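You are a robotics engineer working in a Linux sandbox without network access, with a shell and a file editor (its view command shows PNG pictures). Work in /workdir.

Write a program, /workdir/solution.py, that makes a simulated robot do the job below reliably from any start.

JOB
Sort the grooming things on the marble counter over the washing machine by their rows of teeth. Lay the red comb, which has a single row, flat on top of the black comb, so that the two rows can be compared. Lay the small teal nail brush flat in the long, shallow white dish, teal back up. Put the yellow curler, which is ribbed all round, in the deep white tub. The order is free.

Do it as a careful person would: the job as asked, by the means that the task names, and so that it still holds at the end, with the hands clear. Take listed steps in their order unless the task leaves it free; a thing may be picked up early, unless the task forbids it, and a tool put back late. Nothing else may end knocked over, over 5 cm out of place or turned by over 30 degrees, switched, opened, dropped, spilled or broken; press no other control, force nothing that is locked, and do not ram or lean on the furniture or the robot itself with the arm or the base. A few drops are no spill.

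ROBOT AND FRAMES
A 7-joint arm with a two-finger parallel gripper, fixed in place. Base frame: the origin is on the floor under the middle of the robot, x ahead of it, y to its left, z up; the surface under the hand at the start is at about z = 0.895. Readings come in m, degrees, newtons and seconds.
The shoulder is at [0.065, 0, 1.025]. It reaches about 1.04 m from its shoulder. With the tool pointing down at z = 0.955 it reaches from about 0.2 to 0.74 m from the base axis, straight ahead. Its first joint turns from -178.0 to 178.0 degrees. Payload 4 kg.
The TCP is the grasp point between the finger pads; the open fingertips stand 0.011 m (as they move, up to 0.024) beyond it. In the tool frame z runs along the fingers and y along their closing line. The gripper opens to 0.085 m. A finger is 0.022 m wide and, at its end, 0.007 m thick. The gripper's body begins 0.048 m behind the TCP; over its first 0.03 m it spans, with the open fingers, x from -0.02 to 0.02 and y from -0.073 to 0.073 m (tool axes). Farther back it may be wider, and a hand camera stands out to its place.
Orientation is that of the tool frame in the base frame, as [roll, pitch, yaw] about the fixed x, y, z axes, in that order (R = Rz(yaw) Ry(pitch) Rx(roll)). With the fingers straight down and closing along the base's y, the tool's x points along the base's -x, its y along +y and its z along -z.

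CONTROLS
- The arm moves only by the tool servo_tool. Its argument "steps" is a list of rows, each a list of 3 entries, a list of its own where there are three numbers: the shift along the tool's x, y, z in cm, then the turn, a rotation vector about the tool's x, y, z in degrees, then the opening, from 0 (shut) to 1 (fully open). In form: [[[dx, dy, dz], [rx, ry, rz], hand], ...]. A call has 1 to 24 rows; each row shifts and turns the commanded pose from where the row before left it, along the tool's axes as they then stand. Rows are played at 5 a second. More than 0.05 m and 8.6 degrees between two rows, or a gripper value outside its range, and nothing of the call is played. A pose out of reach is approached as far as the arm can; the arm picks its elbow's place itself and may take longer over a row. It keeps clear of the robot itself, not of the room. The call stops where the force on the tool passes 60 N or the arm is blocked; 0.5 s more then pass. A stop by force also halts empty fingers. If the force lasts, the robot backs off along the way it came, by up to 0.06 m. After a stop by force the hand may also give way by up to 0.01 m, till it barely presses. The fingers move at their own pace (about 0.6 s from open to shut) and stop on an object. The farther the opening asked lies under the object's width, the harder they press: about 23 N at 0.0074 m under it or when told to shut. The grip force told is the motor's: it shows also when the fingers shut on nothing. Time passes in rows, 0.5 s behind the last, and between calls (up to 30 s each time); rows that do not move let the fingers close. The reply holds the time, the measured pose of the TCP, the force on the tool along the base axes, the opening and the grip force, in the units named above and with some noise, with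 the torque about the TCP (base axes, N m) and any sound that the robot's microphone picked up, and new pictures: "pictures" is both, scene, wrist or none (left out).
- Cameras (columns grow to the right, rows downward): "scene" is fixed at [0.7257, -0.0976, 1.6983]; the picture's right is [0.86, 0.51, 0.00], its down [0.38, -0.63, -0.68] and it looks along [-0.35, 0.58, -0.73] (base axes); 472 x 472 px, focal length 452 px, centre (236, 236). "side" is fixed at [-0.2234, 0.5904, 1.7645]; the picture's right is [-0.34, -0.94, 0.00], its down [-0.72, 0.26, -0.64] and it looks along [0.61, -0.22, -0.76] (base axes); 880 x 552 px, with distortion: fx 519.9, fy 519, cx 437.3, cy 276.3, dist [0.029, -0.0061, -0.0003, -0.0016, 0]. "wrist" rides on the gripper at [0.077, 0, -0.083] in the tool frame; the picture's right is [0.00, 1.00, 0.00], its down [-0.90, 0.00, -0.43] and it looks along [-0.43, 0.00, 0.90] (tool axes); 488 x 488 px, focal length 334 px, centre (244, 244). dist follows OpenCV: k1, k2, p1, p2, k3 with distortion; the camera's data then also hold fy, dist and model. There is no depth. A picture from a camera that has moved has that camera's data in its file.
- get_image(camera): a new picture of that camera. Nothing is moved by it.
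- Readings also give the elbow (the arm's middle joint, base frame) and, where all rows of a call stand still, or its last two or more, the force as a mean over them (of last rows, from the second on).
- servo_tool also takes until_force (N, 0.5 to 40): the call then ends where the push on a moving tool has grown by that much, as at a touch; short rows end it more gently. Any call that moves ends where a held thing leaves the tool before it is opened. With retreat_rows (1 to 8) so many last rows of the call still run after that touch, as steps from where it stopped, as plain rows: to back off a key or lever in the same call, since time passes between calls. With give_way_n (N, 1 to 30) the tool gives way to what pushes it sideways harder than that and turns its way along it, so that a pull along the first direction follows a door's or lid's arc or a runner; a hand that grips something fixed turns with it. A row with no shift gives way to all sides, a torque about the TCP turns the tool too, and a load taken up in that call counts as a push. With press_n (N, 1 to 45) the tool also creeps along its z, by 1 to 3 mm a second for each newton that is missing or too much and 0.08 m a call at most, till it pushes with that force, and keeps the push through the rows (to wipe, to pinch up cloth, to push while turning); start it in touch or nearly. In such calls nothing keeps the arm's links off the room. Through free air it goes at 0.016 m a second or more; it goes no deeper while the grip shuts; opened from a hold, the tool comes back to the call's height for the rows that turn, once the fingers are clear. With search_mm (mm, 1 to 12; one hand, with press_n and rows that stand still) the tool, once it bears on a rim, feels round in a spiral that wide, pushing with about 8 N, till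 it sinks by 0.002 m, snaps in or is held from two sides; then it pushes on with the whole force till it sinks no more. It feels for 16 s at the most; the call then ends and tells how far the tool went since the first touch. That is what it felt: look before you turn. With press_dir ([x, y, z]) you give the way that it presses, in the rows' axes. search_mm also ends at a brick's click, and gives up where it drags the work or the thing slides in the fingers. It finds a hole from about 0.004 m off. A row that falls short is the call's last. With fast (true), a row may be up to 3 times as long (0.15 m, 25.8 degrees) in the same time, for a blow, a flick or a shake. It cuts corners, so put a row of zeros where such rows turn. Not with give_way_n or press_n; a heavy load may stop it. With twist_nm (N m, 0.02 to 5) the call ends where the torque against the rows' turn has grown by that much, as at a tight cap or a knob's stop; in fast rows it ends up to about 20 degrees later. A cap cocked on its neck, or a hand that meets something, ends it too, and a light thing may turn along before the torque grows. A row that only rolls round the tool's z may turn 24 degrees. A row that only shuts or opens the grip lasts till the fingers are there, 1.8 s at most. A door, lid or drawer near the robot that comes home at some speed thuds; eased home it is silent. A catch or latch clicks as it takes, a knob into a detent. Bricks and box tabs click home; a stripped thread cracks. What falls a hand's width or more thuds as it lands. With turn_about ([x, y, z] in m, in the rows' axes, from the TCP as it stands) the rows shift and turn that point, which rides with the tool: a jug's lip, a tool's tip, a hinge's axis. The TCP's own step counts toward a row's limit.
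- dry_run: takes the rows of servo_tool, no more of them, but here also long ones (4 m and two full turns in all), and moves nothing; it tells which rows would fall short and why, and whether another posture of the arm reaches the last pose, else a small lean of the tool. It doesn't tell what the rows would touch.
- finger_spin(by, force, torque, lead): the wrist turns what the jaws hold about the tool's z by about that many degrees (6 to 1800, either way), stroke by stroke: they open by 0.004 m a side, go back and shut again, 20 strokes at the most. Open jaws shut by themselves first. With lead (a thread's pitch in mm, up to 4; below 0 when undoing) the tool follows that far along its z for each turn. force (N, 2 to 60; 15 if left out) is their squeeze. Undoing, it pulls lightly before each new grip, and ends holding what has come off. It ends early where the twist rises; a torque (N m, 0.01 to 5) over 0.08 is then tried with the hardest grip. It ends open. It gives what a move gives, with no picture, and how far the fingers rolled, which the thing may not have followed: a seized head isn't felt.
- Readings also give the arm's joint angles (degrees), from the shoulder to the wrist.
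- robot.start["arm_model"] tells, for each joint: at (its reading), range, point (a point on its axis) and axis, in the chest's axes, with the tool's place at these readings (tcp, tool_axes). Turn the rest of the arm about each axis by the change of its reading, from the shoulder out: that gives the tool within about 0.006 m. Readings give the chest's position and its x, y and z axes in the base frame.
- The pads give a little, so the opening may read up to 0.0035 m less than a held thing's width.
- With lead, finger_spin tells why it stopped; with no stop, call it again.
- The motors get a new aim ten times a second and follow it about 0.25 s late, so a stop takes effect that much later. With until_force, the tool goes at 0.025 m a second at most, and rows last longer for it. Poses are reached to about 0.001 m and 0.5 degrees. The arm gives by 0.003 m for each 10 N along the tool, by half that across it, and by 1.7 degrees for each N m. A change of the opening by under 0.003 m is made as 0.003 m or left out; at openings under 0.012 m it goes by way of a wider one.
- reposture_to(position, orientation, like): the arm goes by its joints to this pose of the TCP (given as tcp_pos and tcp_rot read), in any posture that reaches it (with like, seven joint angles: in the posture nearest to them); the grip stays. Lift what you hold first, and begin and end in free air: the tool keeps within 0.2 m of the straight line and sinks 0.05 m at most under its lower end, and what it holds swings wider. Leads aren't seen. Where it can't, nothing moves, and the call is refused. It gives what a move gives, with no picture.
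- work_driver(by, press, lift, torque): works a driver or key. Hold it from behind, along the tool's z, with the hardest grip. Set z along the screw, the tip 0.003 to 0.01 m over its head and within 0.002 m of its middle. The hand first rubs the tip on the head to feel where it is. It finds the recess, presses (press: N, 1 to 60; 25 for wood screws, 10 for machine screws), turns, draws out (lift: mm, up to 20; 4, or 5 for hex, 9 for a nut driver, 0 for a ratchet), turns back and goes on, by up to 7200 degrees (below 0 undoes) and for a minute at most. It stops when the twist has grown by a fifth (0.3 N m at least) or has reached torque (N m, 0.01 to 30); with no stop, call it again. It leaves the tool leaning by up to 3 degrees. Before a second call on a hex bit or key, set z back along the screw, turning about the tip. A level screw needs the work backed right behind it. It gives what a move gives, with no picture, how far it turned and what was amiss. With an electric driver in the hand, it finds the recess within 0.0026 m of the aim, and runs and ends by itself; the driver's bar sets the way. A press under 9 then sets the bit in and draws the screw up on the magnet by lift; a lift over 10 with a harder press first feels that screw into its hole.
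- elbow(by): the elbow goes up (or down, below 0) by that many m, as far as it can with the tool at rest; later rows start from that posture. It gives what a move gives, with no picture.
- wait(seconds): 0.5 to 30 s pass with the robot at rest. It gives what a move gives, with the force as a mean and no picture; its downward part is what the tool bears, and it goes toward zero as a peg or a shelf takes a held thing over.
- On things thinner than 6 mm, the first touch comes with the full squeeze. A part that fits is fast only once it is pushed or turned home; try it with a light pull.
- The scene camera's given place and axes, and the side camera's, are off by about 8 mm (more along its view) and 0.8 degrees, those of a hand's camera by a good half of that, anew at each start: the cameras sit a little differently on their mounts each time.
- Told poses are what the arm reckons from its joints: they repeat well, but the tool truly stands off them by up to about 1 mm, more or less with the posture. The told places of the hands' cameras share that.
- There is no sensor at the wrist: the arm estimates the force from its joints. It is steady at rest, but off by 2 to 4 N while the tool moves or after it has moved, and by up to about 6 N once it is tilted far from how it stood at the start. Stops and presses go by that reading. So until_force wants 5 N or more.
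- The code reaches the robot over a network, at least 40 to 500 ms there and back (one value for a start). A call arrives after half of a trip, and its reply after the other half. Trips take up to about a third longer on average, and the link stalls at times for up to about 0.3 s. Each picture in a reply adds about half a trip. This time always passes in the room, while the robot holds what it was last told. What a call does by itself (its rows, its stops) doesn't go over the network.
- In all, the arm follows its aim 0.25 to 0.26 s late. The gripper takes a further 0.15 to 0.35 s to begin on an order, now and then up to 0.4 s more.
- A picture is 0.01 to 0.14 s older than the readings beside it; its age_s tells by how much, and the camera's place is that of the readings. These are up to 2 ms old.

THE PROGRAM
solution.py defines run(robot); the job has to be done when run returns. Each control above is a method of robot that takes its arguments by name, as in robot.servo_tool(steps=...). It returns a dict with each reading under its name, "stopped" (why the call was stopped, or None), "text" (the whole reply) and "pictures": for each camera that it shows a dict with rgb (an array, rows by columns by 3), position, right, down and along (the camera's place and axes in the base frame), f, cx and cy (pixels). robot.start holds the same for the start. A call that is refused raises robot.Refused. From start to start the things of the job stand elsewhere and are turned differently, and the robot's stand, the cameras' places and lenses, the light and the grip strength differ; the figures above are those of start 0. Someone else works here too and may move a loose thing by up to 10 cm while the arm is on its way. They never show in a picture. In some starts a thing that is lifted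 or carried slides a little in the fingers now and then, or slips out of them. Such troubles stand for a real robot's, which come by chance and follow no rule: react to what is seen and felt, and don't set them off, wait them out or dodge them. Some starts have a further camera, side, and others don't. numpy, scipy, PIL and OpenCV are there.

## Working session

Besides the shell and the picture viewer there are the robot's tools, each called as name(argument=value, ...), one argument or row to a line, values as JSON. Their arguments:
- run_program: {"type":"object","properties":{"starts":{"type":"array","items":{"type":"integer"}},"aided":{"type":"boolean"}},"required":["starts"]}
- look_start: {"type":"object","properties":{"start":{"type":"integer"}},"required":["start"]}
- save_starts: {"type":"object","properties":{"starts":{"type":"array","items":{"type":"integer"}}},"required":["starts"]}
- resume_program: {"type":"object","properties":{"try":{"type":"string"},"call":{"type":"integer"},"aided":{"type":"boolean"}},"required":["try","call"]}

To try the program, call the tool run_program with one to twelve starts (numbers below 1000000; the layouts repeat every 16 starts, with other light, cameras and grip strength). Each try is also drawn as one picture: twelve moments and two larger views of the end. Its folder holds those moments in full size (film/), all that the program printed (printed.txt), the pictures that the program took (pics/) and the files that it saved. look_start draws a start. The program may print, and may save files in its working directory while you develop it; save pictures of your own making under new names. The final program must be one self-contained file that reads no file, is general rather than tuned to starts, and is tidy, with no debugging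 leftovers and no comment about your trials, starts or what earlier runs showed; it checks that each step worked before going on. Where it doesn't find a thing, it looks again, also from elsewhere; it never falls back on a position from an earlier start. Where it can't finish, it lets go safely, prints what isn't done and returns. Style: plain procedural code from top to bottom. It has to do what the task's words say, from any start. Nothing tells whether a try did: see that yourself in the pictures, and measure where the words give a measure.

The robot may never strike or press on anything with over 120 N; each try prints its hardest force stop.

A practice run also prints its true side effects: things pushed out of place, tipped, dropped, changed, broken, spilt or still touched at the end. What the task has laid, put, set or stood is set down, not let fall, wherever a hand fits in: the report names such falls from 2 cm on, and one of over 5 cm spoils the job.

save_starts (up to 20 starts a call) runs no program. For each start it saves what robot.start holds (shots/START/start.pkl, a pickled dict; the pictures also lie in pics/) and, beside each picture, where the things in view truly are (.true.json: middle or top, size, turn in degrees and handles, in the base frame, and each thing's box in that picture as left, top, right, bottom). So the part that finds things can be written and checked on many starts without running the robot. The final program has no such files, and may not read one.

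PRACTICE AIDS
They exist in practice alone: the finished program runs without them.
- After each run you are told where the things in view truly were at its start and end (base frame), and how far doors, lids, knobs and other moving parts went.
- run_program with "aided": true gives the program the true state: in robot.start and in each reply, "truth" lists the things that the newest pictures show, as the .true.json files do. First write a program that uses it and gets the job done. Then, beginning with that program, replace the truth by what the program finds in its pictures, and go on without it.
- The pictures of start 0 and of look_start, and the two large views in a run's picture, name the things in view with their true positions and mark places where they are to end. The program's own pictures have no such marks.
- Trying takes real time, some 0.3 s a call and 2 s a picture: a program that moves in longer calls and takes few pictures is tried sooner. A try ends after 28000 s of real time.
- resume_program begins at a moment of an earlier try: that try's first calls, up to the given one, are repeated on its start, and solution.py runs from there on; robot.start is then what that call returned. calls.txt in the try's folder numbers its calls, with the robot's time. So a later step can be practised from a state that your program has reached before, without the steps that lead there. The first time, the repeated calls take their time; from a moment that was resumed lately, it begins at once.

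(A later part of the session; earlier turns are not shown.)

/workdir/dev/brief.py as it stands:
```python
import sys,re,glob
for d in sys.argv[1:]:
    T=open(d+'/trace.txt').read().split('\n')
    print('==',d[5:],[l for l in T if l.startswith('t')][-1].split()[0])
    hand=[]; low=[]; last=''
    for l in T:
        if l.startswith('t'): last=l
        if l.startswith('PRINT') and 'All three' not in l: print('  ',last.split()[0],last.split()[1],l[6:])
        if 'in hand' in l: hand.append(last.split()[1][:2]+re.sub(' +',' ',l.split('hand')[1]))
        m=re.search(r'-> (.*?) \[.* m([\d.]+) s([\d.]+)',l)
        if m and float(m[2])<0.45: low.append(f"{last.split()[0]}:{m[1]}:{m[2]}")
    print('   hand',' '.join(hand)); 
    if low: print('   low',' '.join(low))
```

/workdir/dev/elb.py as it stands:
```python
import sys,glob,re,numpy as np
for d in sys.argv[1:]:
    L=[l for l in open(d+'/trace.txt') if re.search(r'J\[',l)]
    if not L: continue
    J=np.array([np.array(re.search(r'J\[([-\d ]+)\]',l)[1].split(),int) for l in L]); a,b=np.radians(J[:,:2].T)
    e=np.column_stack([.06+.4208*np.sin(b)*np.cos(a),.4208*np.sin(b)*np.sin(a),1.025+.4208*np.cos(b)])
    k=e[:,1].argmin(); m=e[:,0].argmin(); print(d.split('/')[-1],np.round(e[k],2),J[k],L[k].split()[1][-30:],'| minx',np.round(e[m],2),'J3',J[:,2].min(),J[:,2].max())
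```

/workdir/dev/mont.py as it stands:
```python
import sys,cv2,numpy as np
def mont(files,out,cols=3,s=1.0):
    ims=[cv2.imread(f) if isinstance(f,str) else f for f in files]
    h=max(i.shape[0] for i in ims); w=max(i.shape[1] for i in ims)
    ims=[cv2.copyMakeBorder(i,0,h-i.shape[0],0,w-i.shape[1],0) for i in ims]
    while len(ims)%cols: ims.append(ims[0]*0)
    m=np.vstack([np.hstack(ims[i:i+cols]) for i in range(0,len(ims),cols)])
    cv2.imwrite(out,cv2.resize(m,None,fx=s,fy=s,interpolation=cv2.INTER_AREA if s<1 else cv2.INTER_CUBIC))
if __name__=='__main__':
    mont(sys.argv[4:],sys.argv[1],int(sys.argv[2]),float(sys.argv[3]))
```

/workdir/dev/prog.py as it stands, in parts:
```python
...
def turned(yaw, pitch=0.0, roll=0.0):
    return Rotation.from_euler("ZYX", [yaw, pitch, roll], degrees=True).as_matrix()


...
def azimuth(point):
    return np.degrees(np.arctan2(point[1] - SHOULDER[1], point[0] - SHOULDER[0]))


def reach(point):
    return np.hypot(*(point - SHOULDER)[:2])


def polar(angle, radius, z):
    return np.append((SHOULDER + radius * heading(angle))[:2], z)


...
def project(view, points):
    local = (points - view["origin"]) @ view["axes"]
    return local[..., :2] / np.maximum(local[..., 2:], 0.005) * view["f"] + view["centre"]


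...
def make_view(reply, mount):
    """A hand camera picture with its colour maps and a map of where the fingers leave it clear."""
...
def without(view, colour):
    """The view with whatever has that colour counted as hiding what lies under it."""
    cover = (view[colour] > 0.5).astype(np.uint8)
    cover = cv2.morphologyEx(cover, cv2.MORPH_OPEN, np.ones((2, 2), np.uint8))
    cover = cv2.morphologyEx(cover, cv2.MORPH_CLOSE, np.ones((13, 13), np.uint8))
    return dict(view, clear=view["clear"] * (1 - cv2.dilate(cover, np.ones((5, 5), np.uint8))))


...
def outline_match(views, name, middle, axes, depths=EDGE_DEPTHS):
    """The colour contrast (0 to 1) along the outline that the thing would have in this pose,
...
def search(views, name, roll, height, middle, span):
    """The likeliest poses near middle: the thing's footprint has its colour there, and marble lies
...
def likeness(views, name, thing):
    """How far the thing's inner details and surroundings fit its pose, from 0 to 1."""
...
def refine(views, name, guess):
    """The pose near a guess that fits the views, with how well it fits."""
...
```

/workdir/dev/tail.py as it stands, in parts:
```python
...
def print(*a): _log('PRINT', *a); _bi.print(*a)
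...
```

```bash
cd /workdir; python3 dev/brief.py runs/018_start*; python3 dev/elb.py runs/018_start* | cut -c1-60; grep -E "curler|tub" runs/018_start74/trace.txt | cut -c1-170 | sed 's/  */ /g' | head -48
```

```text
== 018_start72 t301
   t68 curler_job>carry Setback: the curler slipped out of the fingers
   hand cu [ 2.4 -2.4 0.4] cu [ 1.9 -1.8 1.2] cu [-1.3 0.9 0.5] cu [-1.5 0.6 0.6] br [-1.2 1.9 1.9] br [ 1.7 1. -3.9] co [ 0.3 -0.2 -0.3] co [ 0.2 -0.1 -0.4]
== 018_start73 t225
   hand cu [ 3.5 -1.5 1. ] cu [-0.6 1.8 0.6] cu [-0.9 0.6 1.4] br [-1.5 1.7 2.5] br [ 1.1 -0.1 -0.6] co [ 0.1 -1.2 0.1] co [-0.8 0.5 0.3]
== 018_start74 t297
   t163 comb_job>set_down>lower Setback: the red comb slipped out of the fingers
   hand cu [ -5.7 -0.9 -12.5] cu [-0.9 0.1 -0.8] cu [ 7.8 -3.2 6.8] br [-0.1 1.9 -0.9] br [-0.2 0.2 -1.1] co [-0.3 -1.3 1.1] co [-0.2 0.2 -0.7] co [ 0.5 -0.9 0. ] co [-0.4 0.2 -0. ]
   low t64:curler:0.36
== 018_start75 t232
   hand cu [ -4.1 -1.7 -10.3] cu [0.2 0.8 0.4] cu [ 4.4 -0.6 5.3] br [-1.2 0.9 2.1] br [-0.3 0.6 -0.9] co [ 0.8 -1.5 0.5] co [-1.3 0.5 -0.2]
   low t67:curler:0.41 t72:curler:0.34
== 018_start76 t203
   hand cu [ 2.3 -0.4 2.7] cu [ 1.1 -1.3 -2.7] cu [-0.5 0.1 -2.3] br [-1. 0.9 0.3] br [-0.6 -0.8 1.1] co [ 0.6 -1.6 0.3] co [-0.3 0. 0. ]
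== 018_start77 t267
   hand cu [ 0.9 -1.1 0.7] cu [-1.4 1. 0.4] cu [-5.4 2.1 -4.7] br [-2.3 -1.3 4.8] br [ 1.6 3.8 -2. ] co [ 0.7 -0.2 1.1] co [0.2 1.2 0.4]
   low t28:black comb:0.42 t65:curler:0.39
== 018_start78 t253
   hand cu [ 1. -2.3 -0.7] cu [ 0.7 -0.3 -0.5] cu [-1.4 1.4 -0.5] br [-0.2 0. 2.7] br [ 0.3 0.9 -1.6] co [-0.4 -0.6 0.5] co [ 5.2 -1.2 -1.1]
== 018_start79 t226
   hand cu [-1.1 1.1 2.4] cu [-0.7 0.7 0.8] cu [-3.2 1.6 -4.7] br [-2.6 0.9 3.8] br [ 1.5 0.3 -2.8] co [-2.4 0.2 1. ] co [-1.7 1.2 0.9]
018_start72 [0.14 0.03 1.44] [21 12 -8 47  2 93 -1] survey>t
018_start73 [0.14 0.03 1.44] [21 12 -9 46  3 94 -2] survey>t
018_start74 [0.11 0.02 1.44] [ 23   7 -11 100   3  54  -5] u
018_start75 [ 0.12 -0.    1.44] [ -2   8 -34 111  -8  44  34
018_start76 [0.06 0.01 1.45] [ 64   1  -8 109  29  68 -92] u
018_start77 [0.07 0.01 1.45] [ 26   2 -22 104  14  67 -63] u
018_start78 [0.16 0.02 1.43] [  9  14 -29  45  11  94  -6] s
018_start79 [0.09 0.02 1.44] [ 30   5 -19 107   2  68  60] c
 -> tub [0.6886 0.4323] yaw44.9 roll0 m0.64 s2.38 1.0s
 -> purple curler [0.716 0.4601] yaw0.0 roll0 m0.84 s2.00 0.2s
 -> curler [0.4449 0.243 ] yaw0.0 roll0 m0.64 s4.00 0.8s
t44 curler_job>inspect_tub>travel n15 [0.5201 0.3137 1.074 ] rel10 tilt22 gap0.0600 J[ 20 20 -16 83 1 56 10] F[3.0, 0.9, 0.0] 
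t53 curler_job>inspect_tub>travel n22 [0.6771 0.4224 1.0738] rel11 tilt22 gap0.0603 J[ 30 52 -12 24 6 82 10] F[0.1, 2.7, 0.5] PIC6 
 -> tub [0.6874 0.4314] yaw44.9 roll0 m0.80 s0.76 0.3s
 -> purple curler [0.7173 0.4616] yaw0.0 roll0 m0.56 s1.00 0.0s
 -> curler None 0.1s
t56 curler_job>take>close_in>travel n12 [0.4425 0.2414 1.0586] rel-2 tilt19 gap0.0853 J[ 23 7 -11 100 3 54 -5] F[1.2, 0.9, -0.4] PIC7 
 -> curler [0.445 0.2431] yaw0.0 roll0 m0.79 s1.00 0.2s
t60 curler_job>take>close_in>lower n12 [0.443 0.2413 1.0067] rel-2 tilt19 gap0.0600 J[ 23 10 -11 106 4 45 -6] F[-0.8, 1.0, 1.6] PIC8 
 -> curler [0.4454 0.2432] yaw0.0 roll0 m0.70 s1.00 0.2s
t61 curler_job>take>close_in n2 [0.4435 0.2422 1.0079] rel-2 tilt19 gap0.0603 J[ 23 10 -11 106 4 45 -6] F[1.1, 1.1, 1.0] 
t64 curler_job>take>close_in>lower n12 [0.4433 0.2417 0.9576] rel-2 tilt19 gap0.0600 J[ 24 14 -10 112 7 36 -8] F[1.2, 1.1, 0.5] PIC9 
 -> curler [0.4461 0.2437] yaw0.0 roll0 m0.36 s1.00 0.2s
t66 curler_job>take>set_gap n3 [0.4435 0.2418 0.958 ] rel-2 tilt19 gap0.0368 J[ 24 14 -10 112 7 35 -8] F[1.1, 0.9, 3.4] PIC10 
t70 curler_job>carry n13 [0.5665 0.3454 0.9818] rel11 tilt19 gap0.0368 J[ 23 32 -15 79 6 51 7] F[0.9, 1.0, 2.2] PIC11 
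t73 curler_job n12 [0.6749 0.4194 1.0499] rel11 tilt19 gap0.0368 J[ 30 54 -12 23 7 84 10] F[1.3, 1.7, -0.4] PIC12 
 -> tub [0.6877 0.4316] yaw45.1 roll0 m0.89 s0.73 0.3s
 -> purple curler [0.7168 0.4617] yaw0.0 roll0 m0.58 s1.00 0.0s
t75 curler_job n2 [0.6741 0.4179 1.0467] rel11 tilt19 gap0.0368 J[ 30 54 -13 24 7 84 10] F[1.5, 1.9, 0.1] 
t79 curler_job>set_down>lower n17 [0.6756 0.4193 0.9684] rel11 tilt19 gap0.0368 J[ 28 53 -13 41 7 68 9] F[0.4, 1.7, -0.2] 
t82 curler_job>set_down>lower n15 [0.6751 0.4186 0.9621] rel11 tilt19 gap0.0368 J[ 28 52 -12 44 7 66 9] F[1.7, 1.8, 1.4] stopped in row 12: the force on the tool 
t83 curler_job>set_down>release>set_gap n3 [0.6752 0.4186 0.9621] rel11 tilt19 gap0.0455 J[ 28 52 -12 44 7 66 9] F[1.9, 2.0, 0.6] 
t85 curler_job>set_down>release>rise n7 [0.6755 0.4188 1.0422] rel11 tilt19 gap0.0455 J[ 30 53 -12 27 7 81 10] F[2.0, 2.0, 2.0] 
t86 curler_job>inspect_tub>travel n2 [0.676 0.4195 1.0426] rel11 tilt19 gap0.0603 J[ 30 53 -12 27 7 81 9] F[1.4, 2.7, 0.5] 
t88 curler_job>inspect_tub>travel n6 [0.6764 0.4198 1.0734] rel11 tilt22 gap0.0603 J[ 30 52 -13 25 6 82 10] F[2.9, -0.1, 0.1] PIC13 
 -> tub [0.6877 0.432 ] yaw45.2 roll0 m0.82 s0.76 0.3s
 -> purple curler [0.7172 0.462 ] yaw0.0 roll0 m0.52 s1.00 0.0s
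 -> curler [0.6765 0.4187] yaw0.0 roll0 m0.78 s1.00 0.1s
 -> tub [0.6881 0.4327] yaw44.9 roll0 m0.64 s2.60 0.9s
 -> purple curler [0.7163 0.4608] yaw0.0 roll0 m0.68 s2.30 0.2s
 -> curler [0.6794 0.4219] yaw0.0 roll0 m0.64 s3.06 0.8s
 -> tub [0.6901 0.4342] yaw45.3 roll0 m0.59 s2.44 0.9s
 -> purple curler [0.7178 0.4626] yaw0.0 roll0 m0.74 s2.00 0.2s
 -> curler [0.6812 0.423 ] yaw0.0 roll0 m0.80 s2.00 0.9s
```

```bash
cd /workdir; grep -E "^t" runs/018_start74/trace.txt | awk '{t=substr($1,2)+0; if (t>125) print}' | grep -v survey | cut -c1-150 | sed 's/  */ /g; s/comb_job>//; s/take>close_in>//' 
```

```text
t126 brush_job>inspect>travel n4 [0.2277 0.5232 1.0445] rel60 tilt0 gap0.0853 J[ 56 38 -35 59 21 89 46] F[0.5, 1.1, 0.4] PIC20 
t131 inspect>travel n19 [0.4987 0.3095 1.0102] rel90 tilt-0 gap0.0853 J[ 18 36 -33 67 19 81 77] F[0.5, -1.0, 0.4] PIC21 
t134 inspect>travel n11 [0.3577 0.2811 1.0093] rel90 tilt0 gap0.0853 J[ 15 20 -39 94 13 71 77] F[2.4, 0.0, 1.7] PIC22 
t141 travel n20 [0.3596 0.2802 1.019 ] rel2 tilt0 gap0.0853 J[ 35 16 -10 93 3 71 -1] F[1.4, 0.7, 1.1] PIC23 
t144 lower n11 [0.3591 0.2813 0.9694] rel1 tilt0 gap0.0441 J[ 36 19 -10 99 4 62 -2] F[1.5, 1.5, 1.4] PIC24 
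t146 take>close_in n2 [0.3591 0.2813 0.9696] rel1 tilt0 gap0.0441 J[ 36 19 -10 99 4 62 -2] F[1.5, 1.5, 1.4] 
t149 lower n11 [0.3594 0.2801 0.9242] rel2 tilt0 gap0.0441 J[ 35 22 -10 104 4 55 -2] F[0.9, 0.9, 1.5] PIC25 
t152 take>lower n15 [0.3601 0.2805 0.9168] rel2 tilt0 gap0.0441 J[ 36 23 -10 104 4 53 -2] F[0.7, 0.9, 2.3] stopped in row 11: the force
t153 take n2 [0.3598 0.2813 0.9188] rel2 tilt0 gap0.0441 J[ 36 22 -10 104 5 54 -3] F[0.1, 1.1, 1.2] 
t154 take>set_gap n3 [0.3597 0.2812 0.9187] rel2 tilt0 gap0.0299 J[ 36 23 -10 104 5 54 -3] F[0.0, 1.1, 1.2] PIC26 
t160 carry n18 [0.4705 0.2665 0.9463] rel-67 tilt-0 gap0.0299 J[ 39 29 10 86 -6 65 -62] F[0.7, 0.6, 1.2] PIC27 
t162 carry n6 [0.4975 0.309 0.9419] rel-69 tilt0 gap0.0299 J[ 41 36 10 76 -6 69 -65] F[1.8, -0.4, -0.3] 
t163 set_down>lower n4 [0.4983 0.3085 0.9291] rel-69 tilt0 gap0.0000 J[ 40 36 9 78 -6 66 -64] F[0.0, 0.5, -0.7] stopped in row 4: the 
t164 let_go>release>set_gap n3 [0.4982 0.3085 0.9291] rel-69 tilt0 gap0.0081 J[ 40 36 9 78 -6 66 -64] F[-0.1, 0.6, -0.7] 
t166 let_go>release>rise n7 [0.4979 0.3086 1.0093] rel-69 tilt0 gap0.0081 J[ 40 32 10 69 -5 79 -65] F[2.7, 2.0, 1.6] 
t210 inspect>travel n9 [0.5087 0.3274 1.0095] rel-60 tilt0 gap0.0847 J[ 48 36 23 64 -14 82 -51] F[1.2, 1.6, 2.2] PIC34 
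t213 slide_clear>travel n7 [0.4927 0.3033 0.9444] rel-69 tilt-0 gap0.0000 J[ 49 36 24 78 -15 70 -57] F[0.1, -0.4, 2.3] 
t215 slide_clear>lower n11 [0.4938 0.304 0.9242] rel-69 tilt-0 gap0.0000 J[ 50 37 26 80 -16 67 -56] F[0.7, 0.6, 2.1] 
t218 slide_clear n11 [0.5147 0.3372 0.9255] rel-70 tilt-0 gap0.0000 J[ 49 41 25 72 -17 71 -58] F[0.2, -0.3, 1.7] 
t220 slide_clear>lower n13 [0.5158 0.3365 0.9229] rel-70 tilt-0 gap0.0000 J[ 49 41 25 72 -17 70 -58] F[0.3, 0.4, 2.9] stopped in row 7: 
t223 slide_clear n10 [0.5293 0.3577 0.9229] rel-71 tilt0 gap0.0000 J[ 49 45 24 65 -18 74 -59] F[-0.4, -0.7, 6.3] 
t224 slide_clear>rise n4 [0.5295 0.3575 0.9495] rel-71 tilt0 gap0.0000 J[ 49 44 25 62 -17 78 -60] F[1.3, 1.0, 0.9] 
t226 slide_clear>inspect>travel n7 [0.5081 0.3274 1.0093] rel-60 tilt0 gap0.0853 J[ 48 36 23 64 -13 82 -51] F[1.1, 0.8, 2.9] PIC35 
t235 travel n30 [0.5462 0.2825 1.02 ] rel116 tilt0 gap0.0853 J[ 23 37 -15 60 9 84 110] F[0.3, 0.5, 1.0] 
t239 travel n10 [0.6067 0.3175 1.0186] rel116 tilt0 gap0.0853 J[ 26 50 -14 35 11 96 112] F[1.0, 0.1, 0.4] PIC36 
t242 lower n11 [0.606 0.3187 0.9695] rel116 tilt0 gap0.0444 J[ 25 50 -14 44 11 87 111] F[-0.4, 0.3, 1.2] PIC37 
t243 take>close_in n2 [0.6061 0.3188 0.9699] rel116 tilt0 gap0.0444 J[ 25 50 -14 44 11 87 111] F[-0.4, 0.2, 1.2] 
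t246 lower n11 [0.6054 0.3189 0.9241] rel116 tilt0 gap0.0444 J[ 26 51 -12 50 10 79 111] F[1.5, -0.6, 1.8] PIC38 
t249 take>lower n15 [0.605 0.3187 0.917 ] rel116 tilt0 gap0.0444 J[ 25 51 -12 52 10 78 111] F[2.3, -0.1, 1.3] stopped in row 14: the fo
t250 take n2 [0.6068 0.3186 0.9183] rel116 tilt0 gap0.0444 J[ 25 51 -12 51 10 78 111] F[0.3, 0.1, 1.1] 
t252 take>set_gap n3 [0.6069 0.3187 0.9187] rel116 tilt-0 gap0.0299 J[ 25 51 -12 51 10 79 111] F[1.1, -0.2, 2.0] PIC39 
t255 carry n11 [0.4861 0.2559 0.9469] rel115 tilt0 gap0.0299 J[ 21 31 -16 84 8 66 108] F[0.6, 1.0, -0.3] PIC40 
t257 carry n6 [0.5151 0.2979 0.9425] rel113 tilt-0 gap0.0299 J[ 25 38 -15 74 10 70 106] F[1.5, -0.1, 1.7] 
t258 set_down>lower n4 [0.5147 0.2967 0.9287] rel113 tilt-0 gap0.0299 J[ 25 38 -15 76 10 67 106] F[0.4, 0.8, 0.0] 
t262 set_down>lower n15 [0.5149 0.2971 0.9229] rel113 tilt-0 gap0.0299 J[ 25 38 -15 76 10 67 105] F[1.4, 0.8, 1.5] stopped in row 13: th
t263 set_down>release>set_gap n3 [0.5149 0.2971 0.9229] rel113 tilt-0 gap0.0380 J[ 25 38 -15 76 10 67 105] F[1.5, 1.0, 0.7] 
t265 set_down>release>rise n7 [0.5148 0.2975 1.003 ] rel113 tilt-0 gap0.0380 J[ 25 35 -16 67 9 80 106] F[0.5, 0.0, 1.6] 
t267 inspect>travel n9 [0.4972 0.3088 1.0162] rel90 tilt-0 gap0.0853 J[ 29 33 -12 67 7 80 85] F[-0.1, 0.5, 1.3] PIC41 
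```

View /workdir/runs/018_start74/film.png

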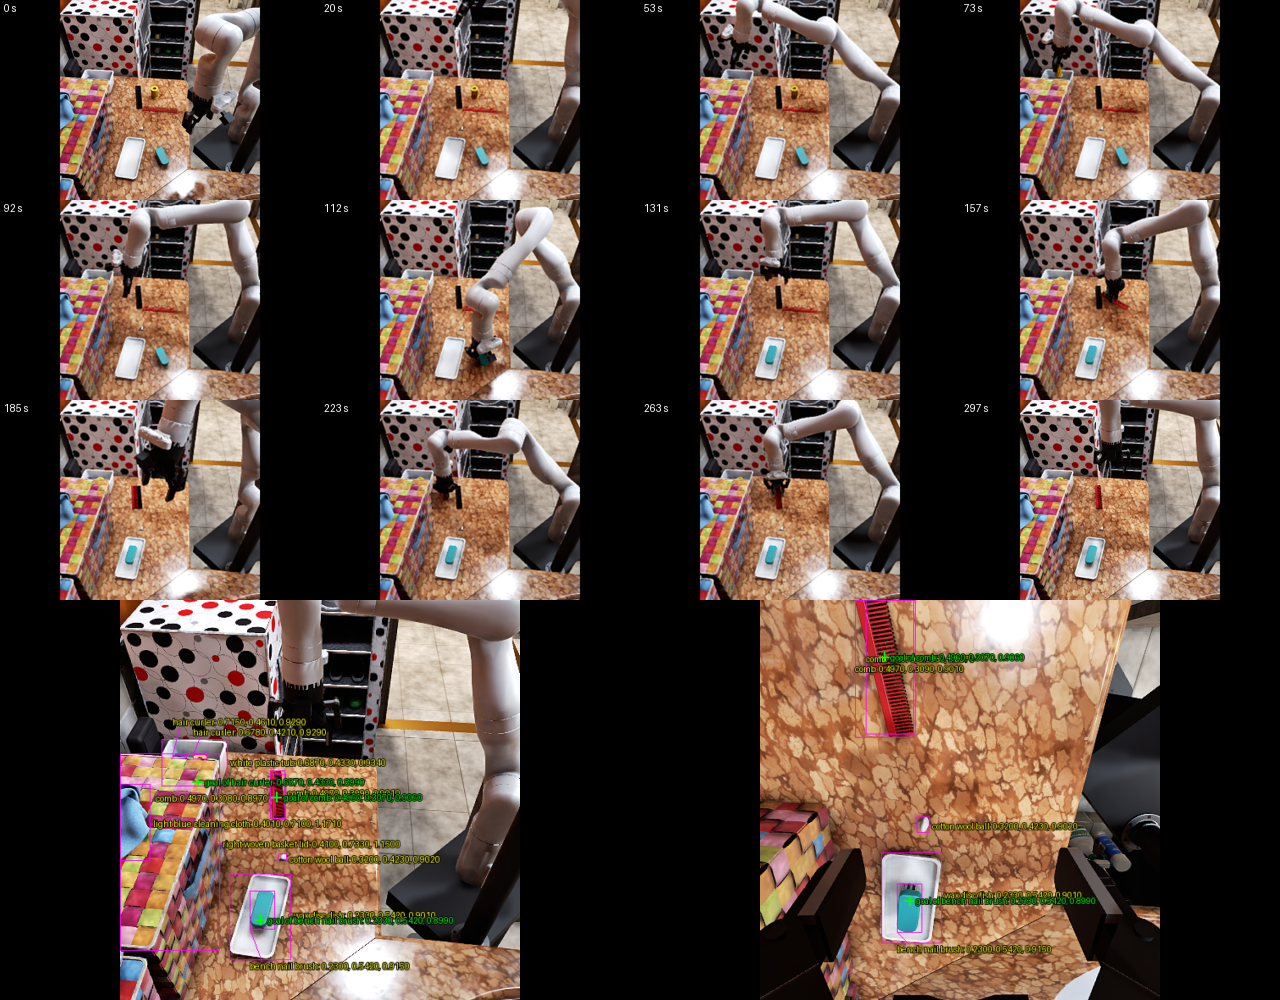

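run_program(
  starts=[80,81,82,83,84,85,86,87],
)

```text
start 80: the program ran to its end; ended at 235 s after 93 calls; force stops 0; side effects: none; picture: runs/019_start80/film.png
truly, at the start (base frame, m): comb middle [0.351, 0.389, 0.897], turned 120.0 degrees; comb middle [0.546, 0.252, 0.897], turned 12.0 degrees; bench nail brush middle [0.239, 0.488, 0.911], turned 125.0 degrees; wax disc dish top [0.181, 0.639, 0.899], turned -45.0 degrees; hair curler middle [0.38, 0.26, 0.925], turned -91.0 degrees; white plastic tub top [0.689, 0.499, 0.899], turned -45.0 degrees; wax disc dish middle [0.181, 0.639, 0.901], turned -45.0 degrees; washing machine half load key middle [0.175, 0.361, 0.768], slid to -0.0 (shut 0.0, open 0.004)
truly, at the end (base frame, m): comb middle [0.546, 0.253, 0.901], turned 12.0 degrees; comb middle [0.546, 0.252, 0.897], turned 12.0 degrees; bench nail brush middle [0.198, 0.624, 0.915], turned 136.0 degrees; wax disc dish top [0.181, 0.639, 0.899], turned -45.0 degrees; hair curler middle [0.68, 0.49, 0.929], turned -45.0 degrees; cotton wool ball middle [0.39, 0.423, 0.902]; white plastic tub middle [0.689, 0.499, 0.934], turned -45.0 degrees
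truly, parts that move: washing machine half load key slides from 0 (shut) to 4 (open) mm: -0 at the start, -0 to -0 on the way, -0 at the end; washing machine programme dial turns from 0 (shut) to 270 (open) degrees: 0 at the start, 0 to 0 on the way, 0 at the end; right woven basket lid turns from 0 (shut) to 92 (open) degrees: -0 at the start, -0 to -0 on the way, -0 at the end; towel radiator return valve turns from 0 (shut) to 180 (open) degrees: 180 at the start, 180 to 180 on the way, 180 at the end
All three things are in their places.

start 81: the program ran to its end; ended at 215 s after 89 calls; force stops 0; side effects: none; picture: runs/019_start81/film.png
truly, at the start (base frame, m): comb middle [0.361, 0.349, 0.897], turned -103.0 degrees; comb middle [0.533, 0.327, 0.897], turned -101.0 degrees; bench nail brush middle [0.246, 0.441, 0.911], turned 70.0 degrees; wax disc dish top [0.199, 0.621, 0.899], turned -45.0 degrees; hair curler middle [0.436, 0.265, 0.925], turned -37.0 degrees; white plastic tub top [0.707, 0.481, 0.899], turned -45.0 degrees; cotton wool ball middle [0.355, 0.459, 0.902]; washing machine programme dial middle [0.304, 0.225, 0.757], turned to 0.0 degrees (shut 0.0, open 270.0); washing machine half load key middle [0.139, 0.396, 0.768], slid to -0.0 (shut 0.0, open 0.004); wax disc dish middle [0.199, 0.621, 0.901], turned -45.0 degrees; washing machine power key middle [0.111, 0.425, 0.768], slid to -0.0 (shut 0.0, open 0.004)
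truly, at the end (base frame, m): comb middle [0.533, 0.327, 0.901], turned -102.0 degrees; comb middle [0.533, 0.327, 0.897], turned -101.0 degrees; bench nail brush middle [0.194, 0.62, 0.915], turned 135.0 degrees; wax disc dish top [0.199, 0.621, 0.899], turned -45.0 degrees; hair curler middle [0.696, 0.47, 0.929], turned 14.0 degrees; white plastic tub top [0.707, 0.481, 0.899], turned -45.0 degrees; cotton wool ball middle [0.355, 0.459, 0.902]; washing machine programme dial middle [0.304, 0.225, 0.757], turned to 0.0 degrees (shut 0.0, open 270.0); white plastic tub middle [0.707, 0.481, 0.934], turned -45.0 degrees
truly, parts that move: washing machine programme dial turns from 0 (shut) to 270 (open) degrees: 0 at the start, 0 to 0 on the way, 0 at the end; washing machine half load key slides from 0 (shut) to 4 (open) mm: -0 at the start, -0 to -0 on the way, -0 at the end; washing machine power key slides from 0 (shut) to 4 (open) mm: -0 at the start, -0 to -0 on the way, -0 at the end; right woven basket lid turns from 0 (shut) to 92 (open) degrees: -0 at the start, -0 to -0 on the way, -0 at the end; towel radiator return valve turns from 0 (shut) to 180 (open) degrees: 180 at the start, 180 to 180 on the way, 180 at the end; washing machine soap drawer slides from 0 (shut) to 150 (open) mm: 0 at the start, 0 to 0 on the way, 0 at the end; washing machine door turns from 0 (shut) to 125 (open) degrees: 0 at the start, 0 to 0 on the way, 0 at the end
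All three things are in their places.

start 82: the program ran to its end; ended at 246 s after 92 calls; force stops 0; side effects: none; picture: runs/019_start82/film.png
truly, at the start (base frame, m): comb middle [0.179, 0.295, 0.897], turned 105.0 degrees; comb middle [0.424, 0.317, 0.897], turned -12.0 degrees; bench nail brush middle [0.213, 0.407, 0.911], turned -75.0 degrees; wax disc dish top [0.112, 0.566, 0.899], turned -45.0 degrees; hair curler middle [0.365, 0.233, 0.925], turned 83.0 degrees; white plastic tub top [0.62, 0.427, 0.899], turned -45.0 degrees; cotton wool ball middle [0.284, 0.388, 0.902]; white plastic tub middle [0.62, 0.427, 0.934], turned -45.0 degrees; hair curler middle [0.648, 0.455, 0.929], turned -45.0 degrees; towel radiator return valve middle [0.602, 0.588, 1.3], turned to 180.0 degrees (shut 0.0, open 180.0); right trainer middle [0.828, 0.185, 1.1], turned 134.0 degrees
truly, at the end (base frame, m): comb middle [0.425, 0.316, 0.901], turned -11.0 degrees; comb middle [0.424, 0.317, 0.897], turned -12.0 degrees; bench nail brush middle [0.117, 0.557, 0.915], turned 135.0 degrees; wax disc dish top [0.112, 0.566, 0.899], turned -45.0 degrees; hair curler middle [0.61, 0.414, 0.929], turned 109.0 degrees; white plastic tub top [0.62, 0.427, 0.899], turned -45.0 degrees; cotton wool ball middle [0.284, 0.388, 0.902]; white plastic tub middle [0.62, 0.427, 0.934], turned -45.0 degrees; hair curler middle [0.648, 0.455, 0.929], turned -45.0 degrees; towel radiator return valve middle [0.602, 0.588, 1.3], turned to 180.0 degrees (shut 0.0, open 180.0); right trainer middle [0.828, 0.185, 1.1], turned 134.0 degrees; manicure case middle [0.715, 0.508, 0.971], turned -45.0 degrees; light blue cleaning cloth middle [0.365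, 0.675, 1.171], its own corners [[0.34, 0.683, 1.155], [0.415, 0.624, 1.157], [0.457, 0.688, 1.155], [0.278, 0.767, 1.158]], 41% lying open; washing machine programme dial middle [0.234, 0.155, 0.757], turned to 0.0 degrees (shut 0.0, open 270.0)
truly, parts that move: towel radiator return valve turns from 0 (shut) to 180 (open) degrees: 180 at the start, 180 to 180 on the way, 180 at the end; right woven basket lid turns from 0 (shut) to 92 (open) degrees: -0 at the start, -0 to -0 on the way, -0 at the end; towel radiator supply valve turns from 0 (shut) to 180 (open) degrees: 0 at the start, 0 to 0 on the way, 0 at the end; washing machine programme dial turns from 0 (shut) to 270 (open) degrees: 0 at the start, 0 to 0 on the way, 0 at the end; washing machine door turns from 0 (shut) to 125 (open) degrees: 0 at the start, 0 to 0 on the way, 0 at the end
All three things are in their places.

start 83: the program ran to its end; ended at 293 s after 115 calls; force stops 0; side effects: none; picture: runs/019_start83/film.png
truly, at the start (base frame, m): comb middle [0.311, 0.433, 0.897], turned 58.0 degrees; comb middle [0.458, 0.382, 0.897], turned -62.0 degrees; bench nail brush middle [0.178, 0.447, 0.911], turned -81.0 degrees; wax disc dish top [0.218, 0.673, 0.899], turned -45.0 degrees; hair curler middle [0.423, 0.255, 0.925], turned -1.0 degrees; white plastic tub top [0.725, 0.533, 0.899], turned -45.0 degrees; cotton wool ball middle [0.39, 0.494, 0.902]; washing machine half load key middle [0.175, 0.432, 0.768], slid to -0.0 (shut 0.0, open 0.004); washing machine power key middle [0.147, 0.46, 0.768], slid to -0.0 (shut 0.0, open 0.004); wax disc dish middle [0.218, 0.673, 0.901], turned -45.0 degrees
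truly, at the end (base frame, m): comb middle [0.459, 0.384, 0.901], turned -62.0 degrees; comb middle [0.458, 0.382, 0.897], turned -62.0 degrees; bench nail brush middle [0.233, 0.659, 0.915], turned 134.0 degrees; wax disc dish top [0.218, 0.673, 0.899], turned -45.0 degrees; hair curler middle [0.721, 0.527, 0.929], turned 47.0 degrees; white plastic tub top [0.725, 0.533, 0.899], turned -45.0 degrees; cotton wool ball middle [0.39, 0.494, 0.902]; washing machine programme dial middle [0.34, 0.261, 0.757], turned to 0.0 degrees (shut 0.0, open 270.0)
truly, parts that move: washing machine half load key slides from 0 (shut) to 4 (open) mm: -0 at the start, -0 to -0 on the way, -0 at the end; washing machine power key slides from 0 (shut) to 4 (open) mm: -0 at the start, -0 to -0 on the way, -0 at the end; washing machine programme dial turns from 0 (shut) to 270 (open) degrees: 0 at the start, 0 to 0 on the way, 0 at the end; right woven basket lid turns from 0 (shut) to 92 (open) degrees: -0 at the start, -0 to -0 on the way, -0 at the end; towel radiator return valve turns from 0 (shut) to 180 (open) degrees: 180 at the start, 180 to 180 on the way, 180 at the end; washing machine door turns from 0 (shut) to 125 (open) degrees: 0 at the start, 0 to 0 on the way, 0 at the end
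Setback: the red comb slipped out of the fingers
All three things are in their places.

start 84: the program ran to its end; ended at 244 s after 97 calls; force stops 0; side effects: none; picture: runs/019_start84/film.png
truly, at the start (base frame, m): comb middle [0.229, 0.286, 0.897], turned 138.0 degrees; comb middle [0.482, 0.34, 0.897], turned 22.0 degrees; bench nail brush middle [0.204, 0.48, 0.911], turned -17.0 degrees; wax disc dish top [0.13, 0.619, 0.899], turned -45.0 degrees; hair curler middle [0.34, 0.265, 0.925], turned 71.0 degrees; white plastic tub top [0.638, 0.48, 0.899], turned -45.0 degrees; cotton wool ball middle [0.319, 0.424, 0.902]; wax disc dish middle [0.13, 0.619, 0.901], turned -45.0 degrees; washing machine half load key middle [0.104, 0.361, 0.768], slid to -0.0 (shut 0.0, open 0.004); washing machine power key middle [0.076, 0.389, 0.768], slid to -0.0 (shut 0.0, open 0.004); light blue cleaning cloth middle [0.4, 0.71, 1.171], its own corners [[0.376, 0.718, 1.155], [0.451, 0.659, 1.157], [0.492, 0.723, 1.155], [0.313, 0.802, 1.158]], 41% lying open
truly, at the end (base frame, m): comb middle [0.482, 0.341, 0.901], turned 22.0 degrees; comb middle [0.482, 0.34, 0.897], turned 22.0 degrees; bench nail brush middle [0.128, 0.619, 0.915], turned 135.0 degrees; wax disc dish top [0.13, 0.62, 0.899], turned -45.0 degrees; hair curler middle [0.627, 0.469, 0.929], turned 106.0 degrees; white plastic tub top [0.638, 0.48, 0.899], turned -45.0 degrees; cotton wool ball middle [0.319, 0.424, 0.902]; white plastic tub middle [0.638, 0.48, 0.934], turned -45.0 degrees; hair curler middle [0.666, 0.508, 0.929], turned -45.0 degrees; washing machine programme dial middle [0.269, 0.19, 0.757], turned to 0.0 degrees (shut 0.0, open 270.0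)
truly, parts that move: washing machine half load key slides from 0 (shut) to 4 (open) mm: -0 at the start, -0 to -0 on the way, -0 at the end; washing machine power key slides from 0 (shut) to 4 (open) mm: -0 at the start, -0 to -0 on the way, -0 at the end; washing machine programme dial turns from 0 (shut) to 270 (open) degrees: 0 at the start, 0 to 0 on the way, 0 at the end; right woven basket lid turns from 0 (shut) to 92 (open) degrees: -0 at the start, -0 to -0 on the way, -0 at the end; towel radiator return valve turns from 0 (shut) to 180 (open) degrees: 180 at the start, 180 to 180 on the way, 180 at the end; washing machine soap drawer slides from 0 (shut) to 150 (open) mm: 0 at the start, 0 to 0 on the way, 0 at the end; washing machine door turns from 0 (shut) to 125 (open) degrees: 0 at the start, 0 to 0 on the way, 0 at the end
All three things are in their places.

start 85: the program ran to its end; ended at 279 s after 102 calls; force stops 0; side effects: none; picture: runs/019_start85/film.png
truly, at the start (base frame, m): comb middle [0.345, 0.194, 0.897], turned -159.0 degrees; comb middle [0.499, 0.189, 0.897], turned -110.0 degrees; bench nail brush middle [0.111, 0.432, 0.911], turned 159.0 degrees; wax disc dish top [0.227, 0.552, 0.899], turned 155.0 degrees; hair curler middle [0.291, 0.393, 0.925], turned -43.0 degrees; wax disc dish middle [0.227, 0.552, 0.901], turned 155.0 degrees; cotton wool ball middle [0.319, 0.424, 0.902]
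truly, at the end (base frame, m): comb middle [0.498, 0.189, 0.901], turned -110.0 degrees; comb middle [0.499, 0.189, 0.897], turned -110.0 degrees; bench nail brush middle [0.225, 0.552, 0.915], turned 155.0 degrees; wax disc dish top [0.227, 0.552, 0.899], turned 155.0 degrees; hair curler middle [0.66, 0.438, 0.929], turned -59.0 degrees; cotton wool ball middle [0.319, 0.424, 0.902]; wax disc dish middle [0.227, 0.552, 0.901], turned 155.0 degrees; white plastic tub middle [0.668, 0.449, 0.934], turned -45.0 degrees; light blue cleaning cloth middle [0.4, 0.71, 1.171], its own corners [[0.376, 0.718, 1.155], [0.451, 0.659, 1.157], [0.492, 0.723, 1.155], [0.313, 0.802, 1.158]], 41% lying open; washing machine programme dial middle [0.269, 0.19, 0.757], turned to 0.0 degrees (shut 0.0, open 270.0); hair curler middle [0.696, 0.478, 0.929], turned -45.0 degrees; right woven basket lid middle [0.41, 0.733, 1.15], turned to -0.0 degrees (shut 0.0, open 92.0); towel radiator return valve middle [0.637, 0.624, 1.3], turned to 180.0 degrees (shut 0.0, open 180.0)
truly, parts that move: washing machine programme dial turns from 0 (shut) to 270 (open) degrees: 0 at the start, 0 to 0 on the way, 0 at the end; right woven basket lid turns from 0 (shut) to 92 (open) degrees: -0 at the start, -0 to -0 on the way, -0 at the end; towel radiator return valve turns from 0 (shut) to 180 (open) degrees: 180 at the start, 180 to 180 on the way, 180 at the end; washing machine door turns from 0 (shut) to 125 (open) degrees: 0 at the start, 0 to 0 on the way, 0 at the end; dotted shoe rack clear flap turns from 0 (shut) to 170 (open) degrees: -0 at the start, -0 to -0 on the way, -0 at the end
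Setback: the black comb isn't in sight
All three things are in their places.

start 86: the program ran to its end; ended at 218 s after 94 calls; force stops 0; side effects: none; picture: runs/019_start86/film.png
truly, at the start (base frame, m): comb middle [0.342, 0.244, 0.897], turned -53.0 degrees; comb middle [0.559, 0.297, 0.897], turned -69.0 degrees; bench nail brush middle [0.182, 0.431, 0.911], turned -31.0 degrees; wax disc dish top [0.238, 0.521, 0.899], turned 151.0 degrees; hair curler middle [0.44, 0.13, 0.925], turned -103.0 degrees; wax disc dish middle [0.238, 0.521, 0.901], turned 151.0 degrees; cotton wool ball middle [0.355, 0.459, 0.902]; washing machine half load key middle [0.14, 0.396, 0.768], slid to -0.0 (shut 0.0, open 0.004)
truly, at the end (base frame, m): comb middle [0.56, 0.297, 0.901], turned -69.0 degrees; comb middle [0.559, 0.297, 0.897], turned -69.0 degrees; bench nail brush middle [0.24, 0.522, 0.915], turned -29.0 degrees; wax disc dish top [0.238, 0.521, 0.899], turned 151.0 degrees; hair curler middle [0.718, 0.394, 0.929], turned -27.0 degrees; cotton wool ball middle [0.355, 0.459, 0.902]; white plastic tub middle [0.728, 0.405, 0.934], turned -45.0 degrees; washing machine programme dial middle [0.304, 0.225, 0.757], turned to 0.0 degrees (shut 0.0, open 270.0); wax disc dish middle [0.238, 0.521, 0.901], turned 151.0 degrees; hair curler middle [0.756, 0.433, 0.929], turned -45.0 degrees
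truly, parts that move: washing machine half load key slides from 0 (shut) to 4 (open) mm: -0 at the start, -0 to -0 on the way, -0 at the end; washing machine programme dial turns from 0 (shut) to 270 (open) degrees: 0 at the start, 0 to 0 on the way, 0 at the end; right woven basket lid turns from 0 (shut) to 92 (open) degrees: -0 at the start, -0 to -0 on the way, -0 at the end; towel radiator return valve turns from 0 (shut) to 180 (open) degrees: 180 at the start, 180 to 180 on the way, 180 at the end; towel radiator supply valve turns from 0 (shut) to 180 (open) degrees: 0 at the start, 0 to 0 on the way, 0 at the end; dotted shoe rack clear flap turns from 0 (shut) to 170 (open) degrees: -0 at the start, -0 to -0 on the way, -0 at the end; door thumb turn turns from 0 (shut) to 90 (open) degrees: -0 at the start, -0 to -0 on the way, -0 at the end; washing machine soap drawer slides from 0 (shut) to 150 (open) mm: 0 at the start, 0 to 0 on the way, 0 at the end
All three things are in their places.

start 87: the program ran to its end; ended at 238 s after 92 calls; force stops 0; side effects: none; picture: runs/019_start87/film.png
truly, at the start (base frame, m): comb middle [0.368, 0.36, 0.897], turned 33.0 degrees; comb middle [0.44, 0.285, 0.897], turned -143.0 degrees; bench nail brush middle [0.236, 0.397, 0.911], turned 103.0 degrees; wax disc dish top [0.27, 0.528, 0.899], turned 135.0 degrees; hair curler middle [0.52, 0.192, 0.925], turned 1.0 degrees
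truly, at the end (base frame, m): comb middle [0.438, 0.285, 0.901], turned -143.0 degrees; comb middle [0.44, 0.285, 0.897], turned -143.0 degrees; bench nail brush middle [0.265, 0.527, 0.915], turned 135.0 degrees; wax disc dish top [0.27, 0.528, 0.899], turned 135.0 degrees; hair curler middle [0.719, 0.451, 0.929], turned 56.0 degrees; cotton wool ball middle [0.355, 0.459, 0.902]; washing machine programme dial middle [0.304, 0.225, 0.757], turned to 0.0 degrees (shut 0.0, open 270.0); wax disc dish middle [0.27, 0.528, 0.901], turned 135.0 degrees; white plastic tub middle [0.728, 0.46, 0.934], turned -45.0 degrees
truly, parts that move: washing machine programme dial turns from 0 (shut) to 270 (open) degrees: 0 at the start, 0 to 0 on the way, 0 at the end; right woven basket lid turns from 0 (shut) to 92 (open) degrees: -0 at the start, -0 to -0 on the way, -0 at the end; towel radiator return valve turns from 0 (shut) to 180 (open) degrees: 180 at the start, 180 to 180 on the way, 180 at the end; dotted shoe rack clear flap turns from 0 (shut) to 170 (open) degrees: -0 at the start, -0 to -0 on the way, -0 at the end; washing machine half load key slides from 0 (shut) to 4 (open) mm: -0 at the start, -0 to -0 on the way, -0 at the end; washing machine door turns from 0 (shut) to 125 (open) degrees: 0 at the start, 0 to 0 on the way, 0 at the end
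All three things are in their places.
```

```bash
cd /workdir; python3 dev/brief.py runs/019_start* | grep -v "   hand"; grep "black comb" runs/019_start85/trace.txt; cat > dev/t10.py <<'E'
import pickle,sys,glob,re,numpy as np,cv2
sys.path.insert(0,'/workdir/dev')
import prog as P
from mont import mont
R,m,f=pickle.load(open('/workdir/runs/019_start85/log2.pkl','rb'))
true={'at':np.array([0.499,0.189,0.897]),'yaw':-110,'roll':0}
V=[P.without(P.make_view(r,m),'red') for r in R[:6]]
for g in P.search(V,'black comb',0,0.002,P.polar(50,.55,0),.48)+[true]:
    t=P.refine(V,'black comb',g); print(np.round(g['at'],3),g['yaw'],np.round(t['at'],3),round(t['match'],2),round(t['sight'],2),P.likeness(V,'black comb',t),P.reach(t['at']),f[round(P.azimuth(t['at']))])
ims=[]
for r,v in zip(R,V):
    print(np.round(P.outline_match([v],'black comb',true['at'],P.turned(-110)),2),end=' ')
    p=P.project(v,true['at']).astype(int)
    if (p>0).all() and (p<488).all():
        a=r['pictures']['wrist']['rgb'][...,::-1]; b=np.dstack([(v['black']*255).astype(np.uint8),(v['marble']*120).astype(np.uint8),(v['black']*255).astype(np.uint8)])
        ims+=[cv2.resize(cv2.getRectSubPix(np.ascontiguousarray(x),(200,200),tuple(map(float,p))),(300,300)) for x in (a,b)]
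mont(ims,'/tmp/m.png',4,1.0)
E
python3 dev/t10.py
```

```text
== 019_start80 t235
== 019_start81 t215
== 019_start82 t245
== 019_start83 t293
   t170 comb_job>carry Setback: the red comb slipped out of the fingers
== 019_start84 t244
== 019_start85 t279
   t143 brush_job>inspect>travel Setback: the black comb isn't in sight
   low t69:curler:0.43
== 019_start86 t218
== 019_start87 t238
    -> black comb None 1.9s
PRINT Setback: the black comb isn't in sight
    -> black comb [0.5    0.1871] yaw-109.8 roll0 m0.47 s4.00 1.8s
    -> black comb [0.4991 0.1874] yaw-109.9 roll0 m0.85 s1.00 0.3s
    -> black comb [0.4992 0.1873] yaw-110.6 roll0 m0.65 s0.66 0.3s
[0.879 0.249 0.897] 35 [0.911 0.25  0.897] 0.18 1.09 1.0 0.887342600215179 0.55
[0.839 0.399 0.897] 45 [0.854 0.413 0.897] 0.36 1.63 1.0 0.8950283957706429 0.8014639654147957
[0.744 0.301 0.897] 45 [0.802 0.36  0.897] 0.39 1.36 1.0 0.8247508887894301 0.7320314713773923
[0.499 0.189 0.897] -110 [0.5   0.187 0.897] 0.45 3.27 1.0 0.4776204121781323 0.6871448412248973
[0.51 0.99] [0. 0.] [0.53 0.43] [0.29 0.35] [0.17 1.  ] [0.24 0.55] 
```

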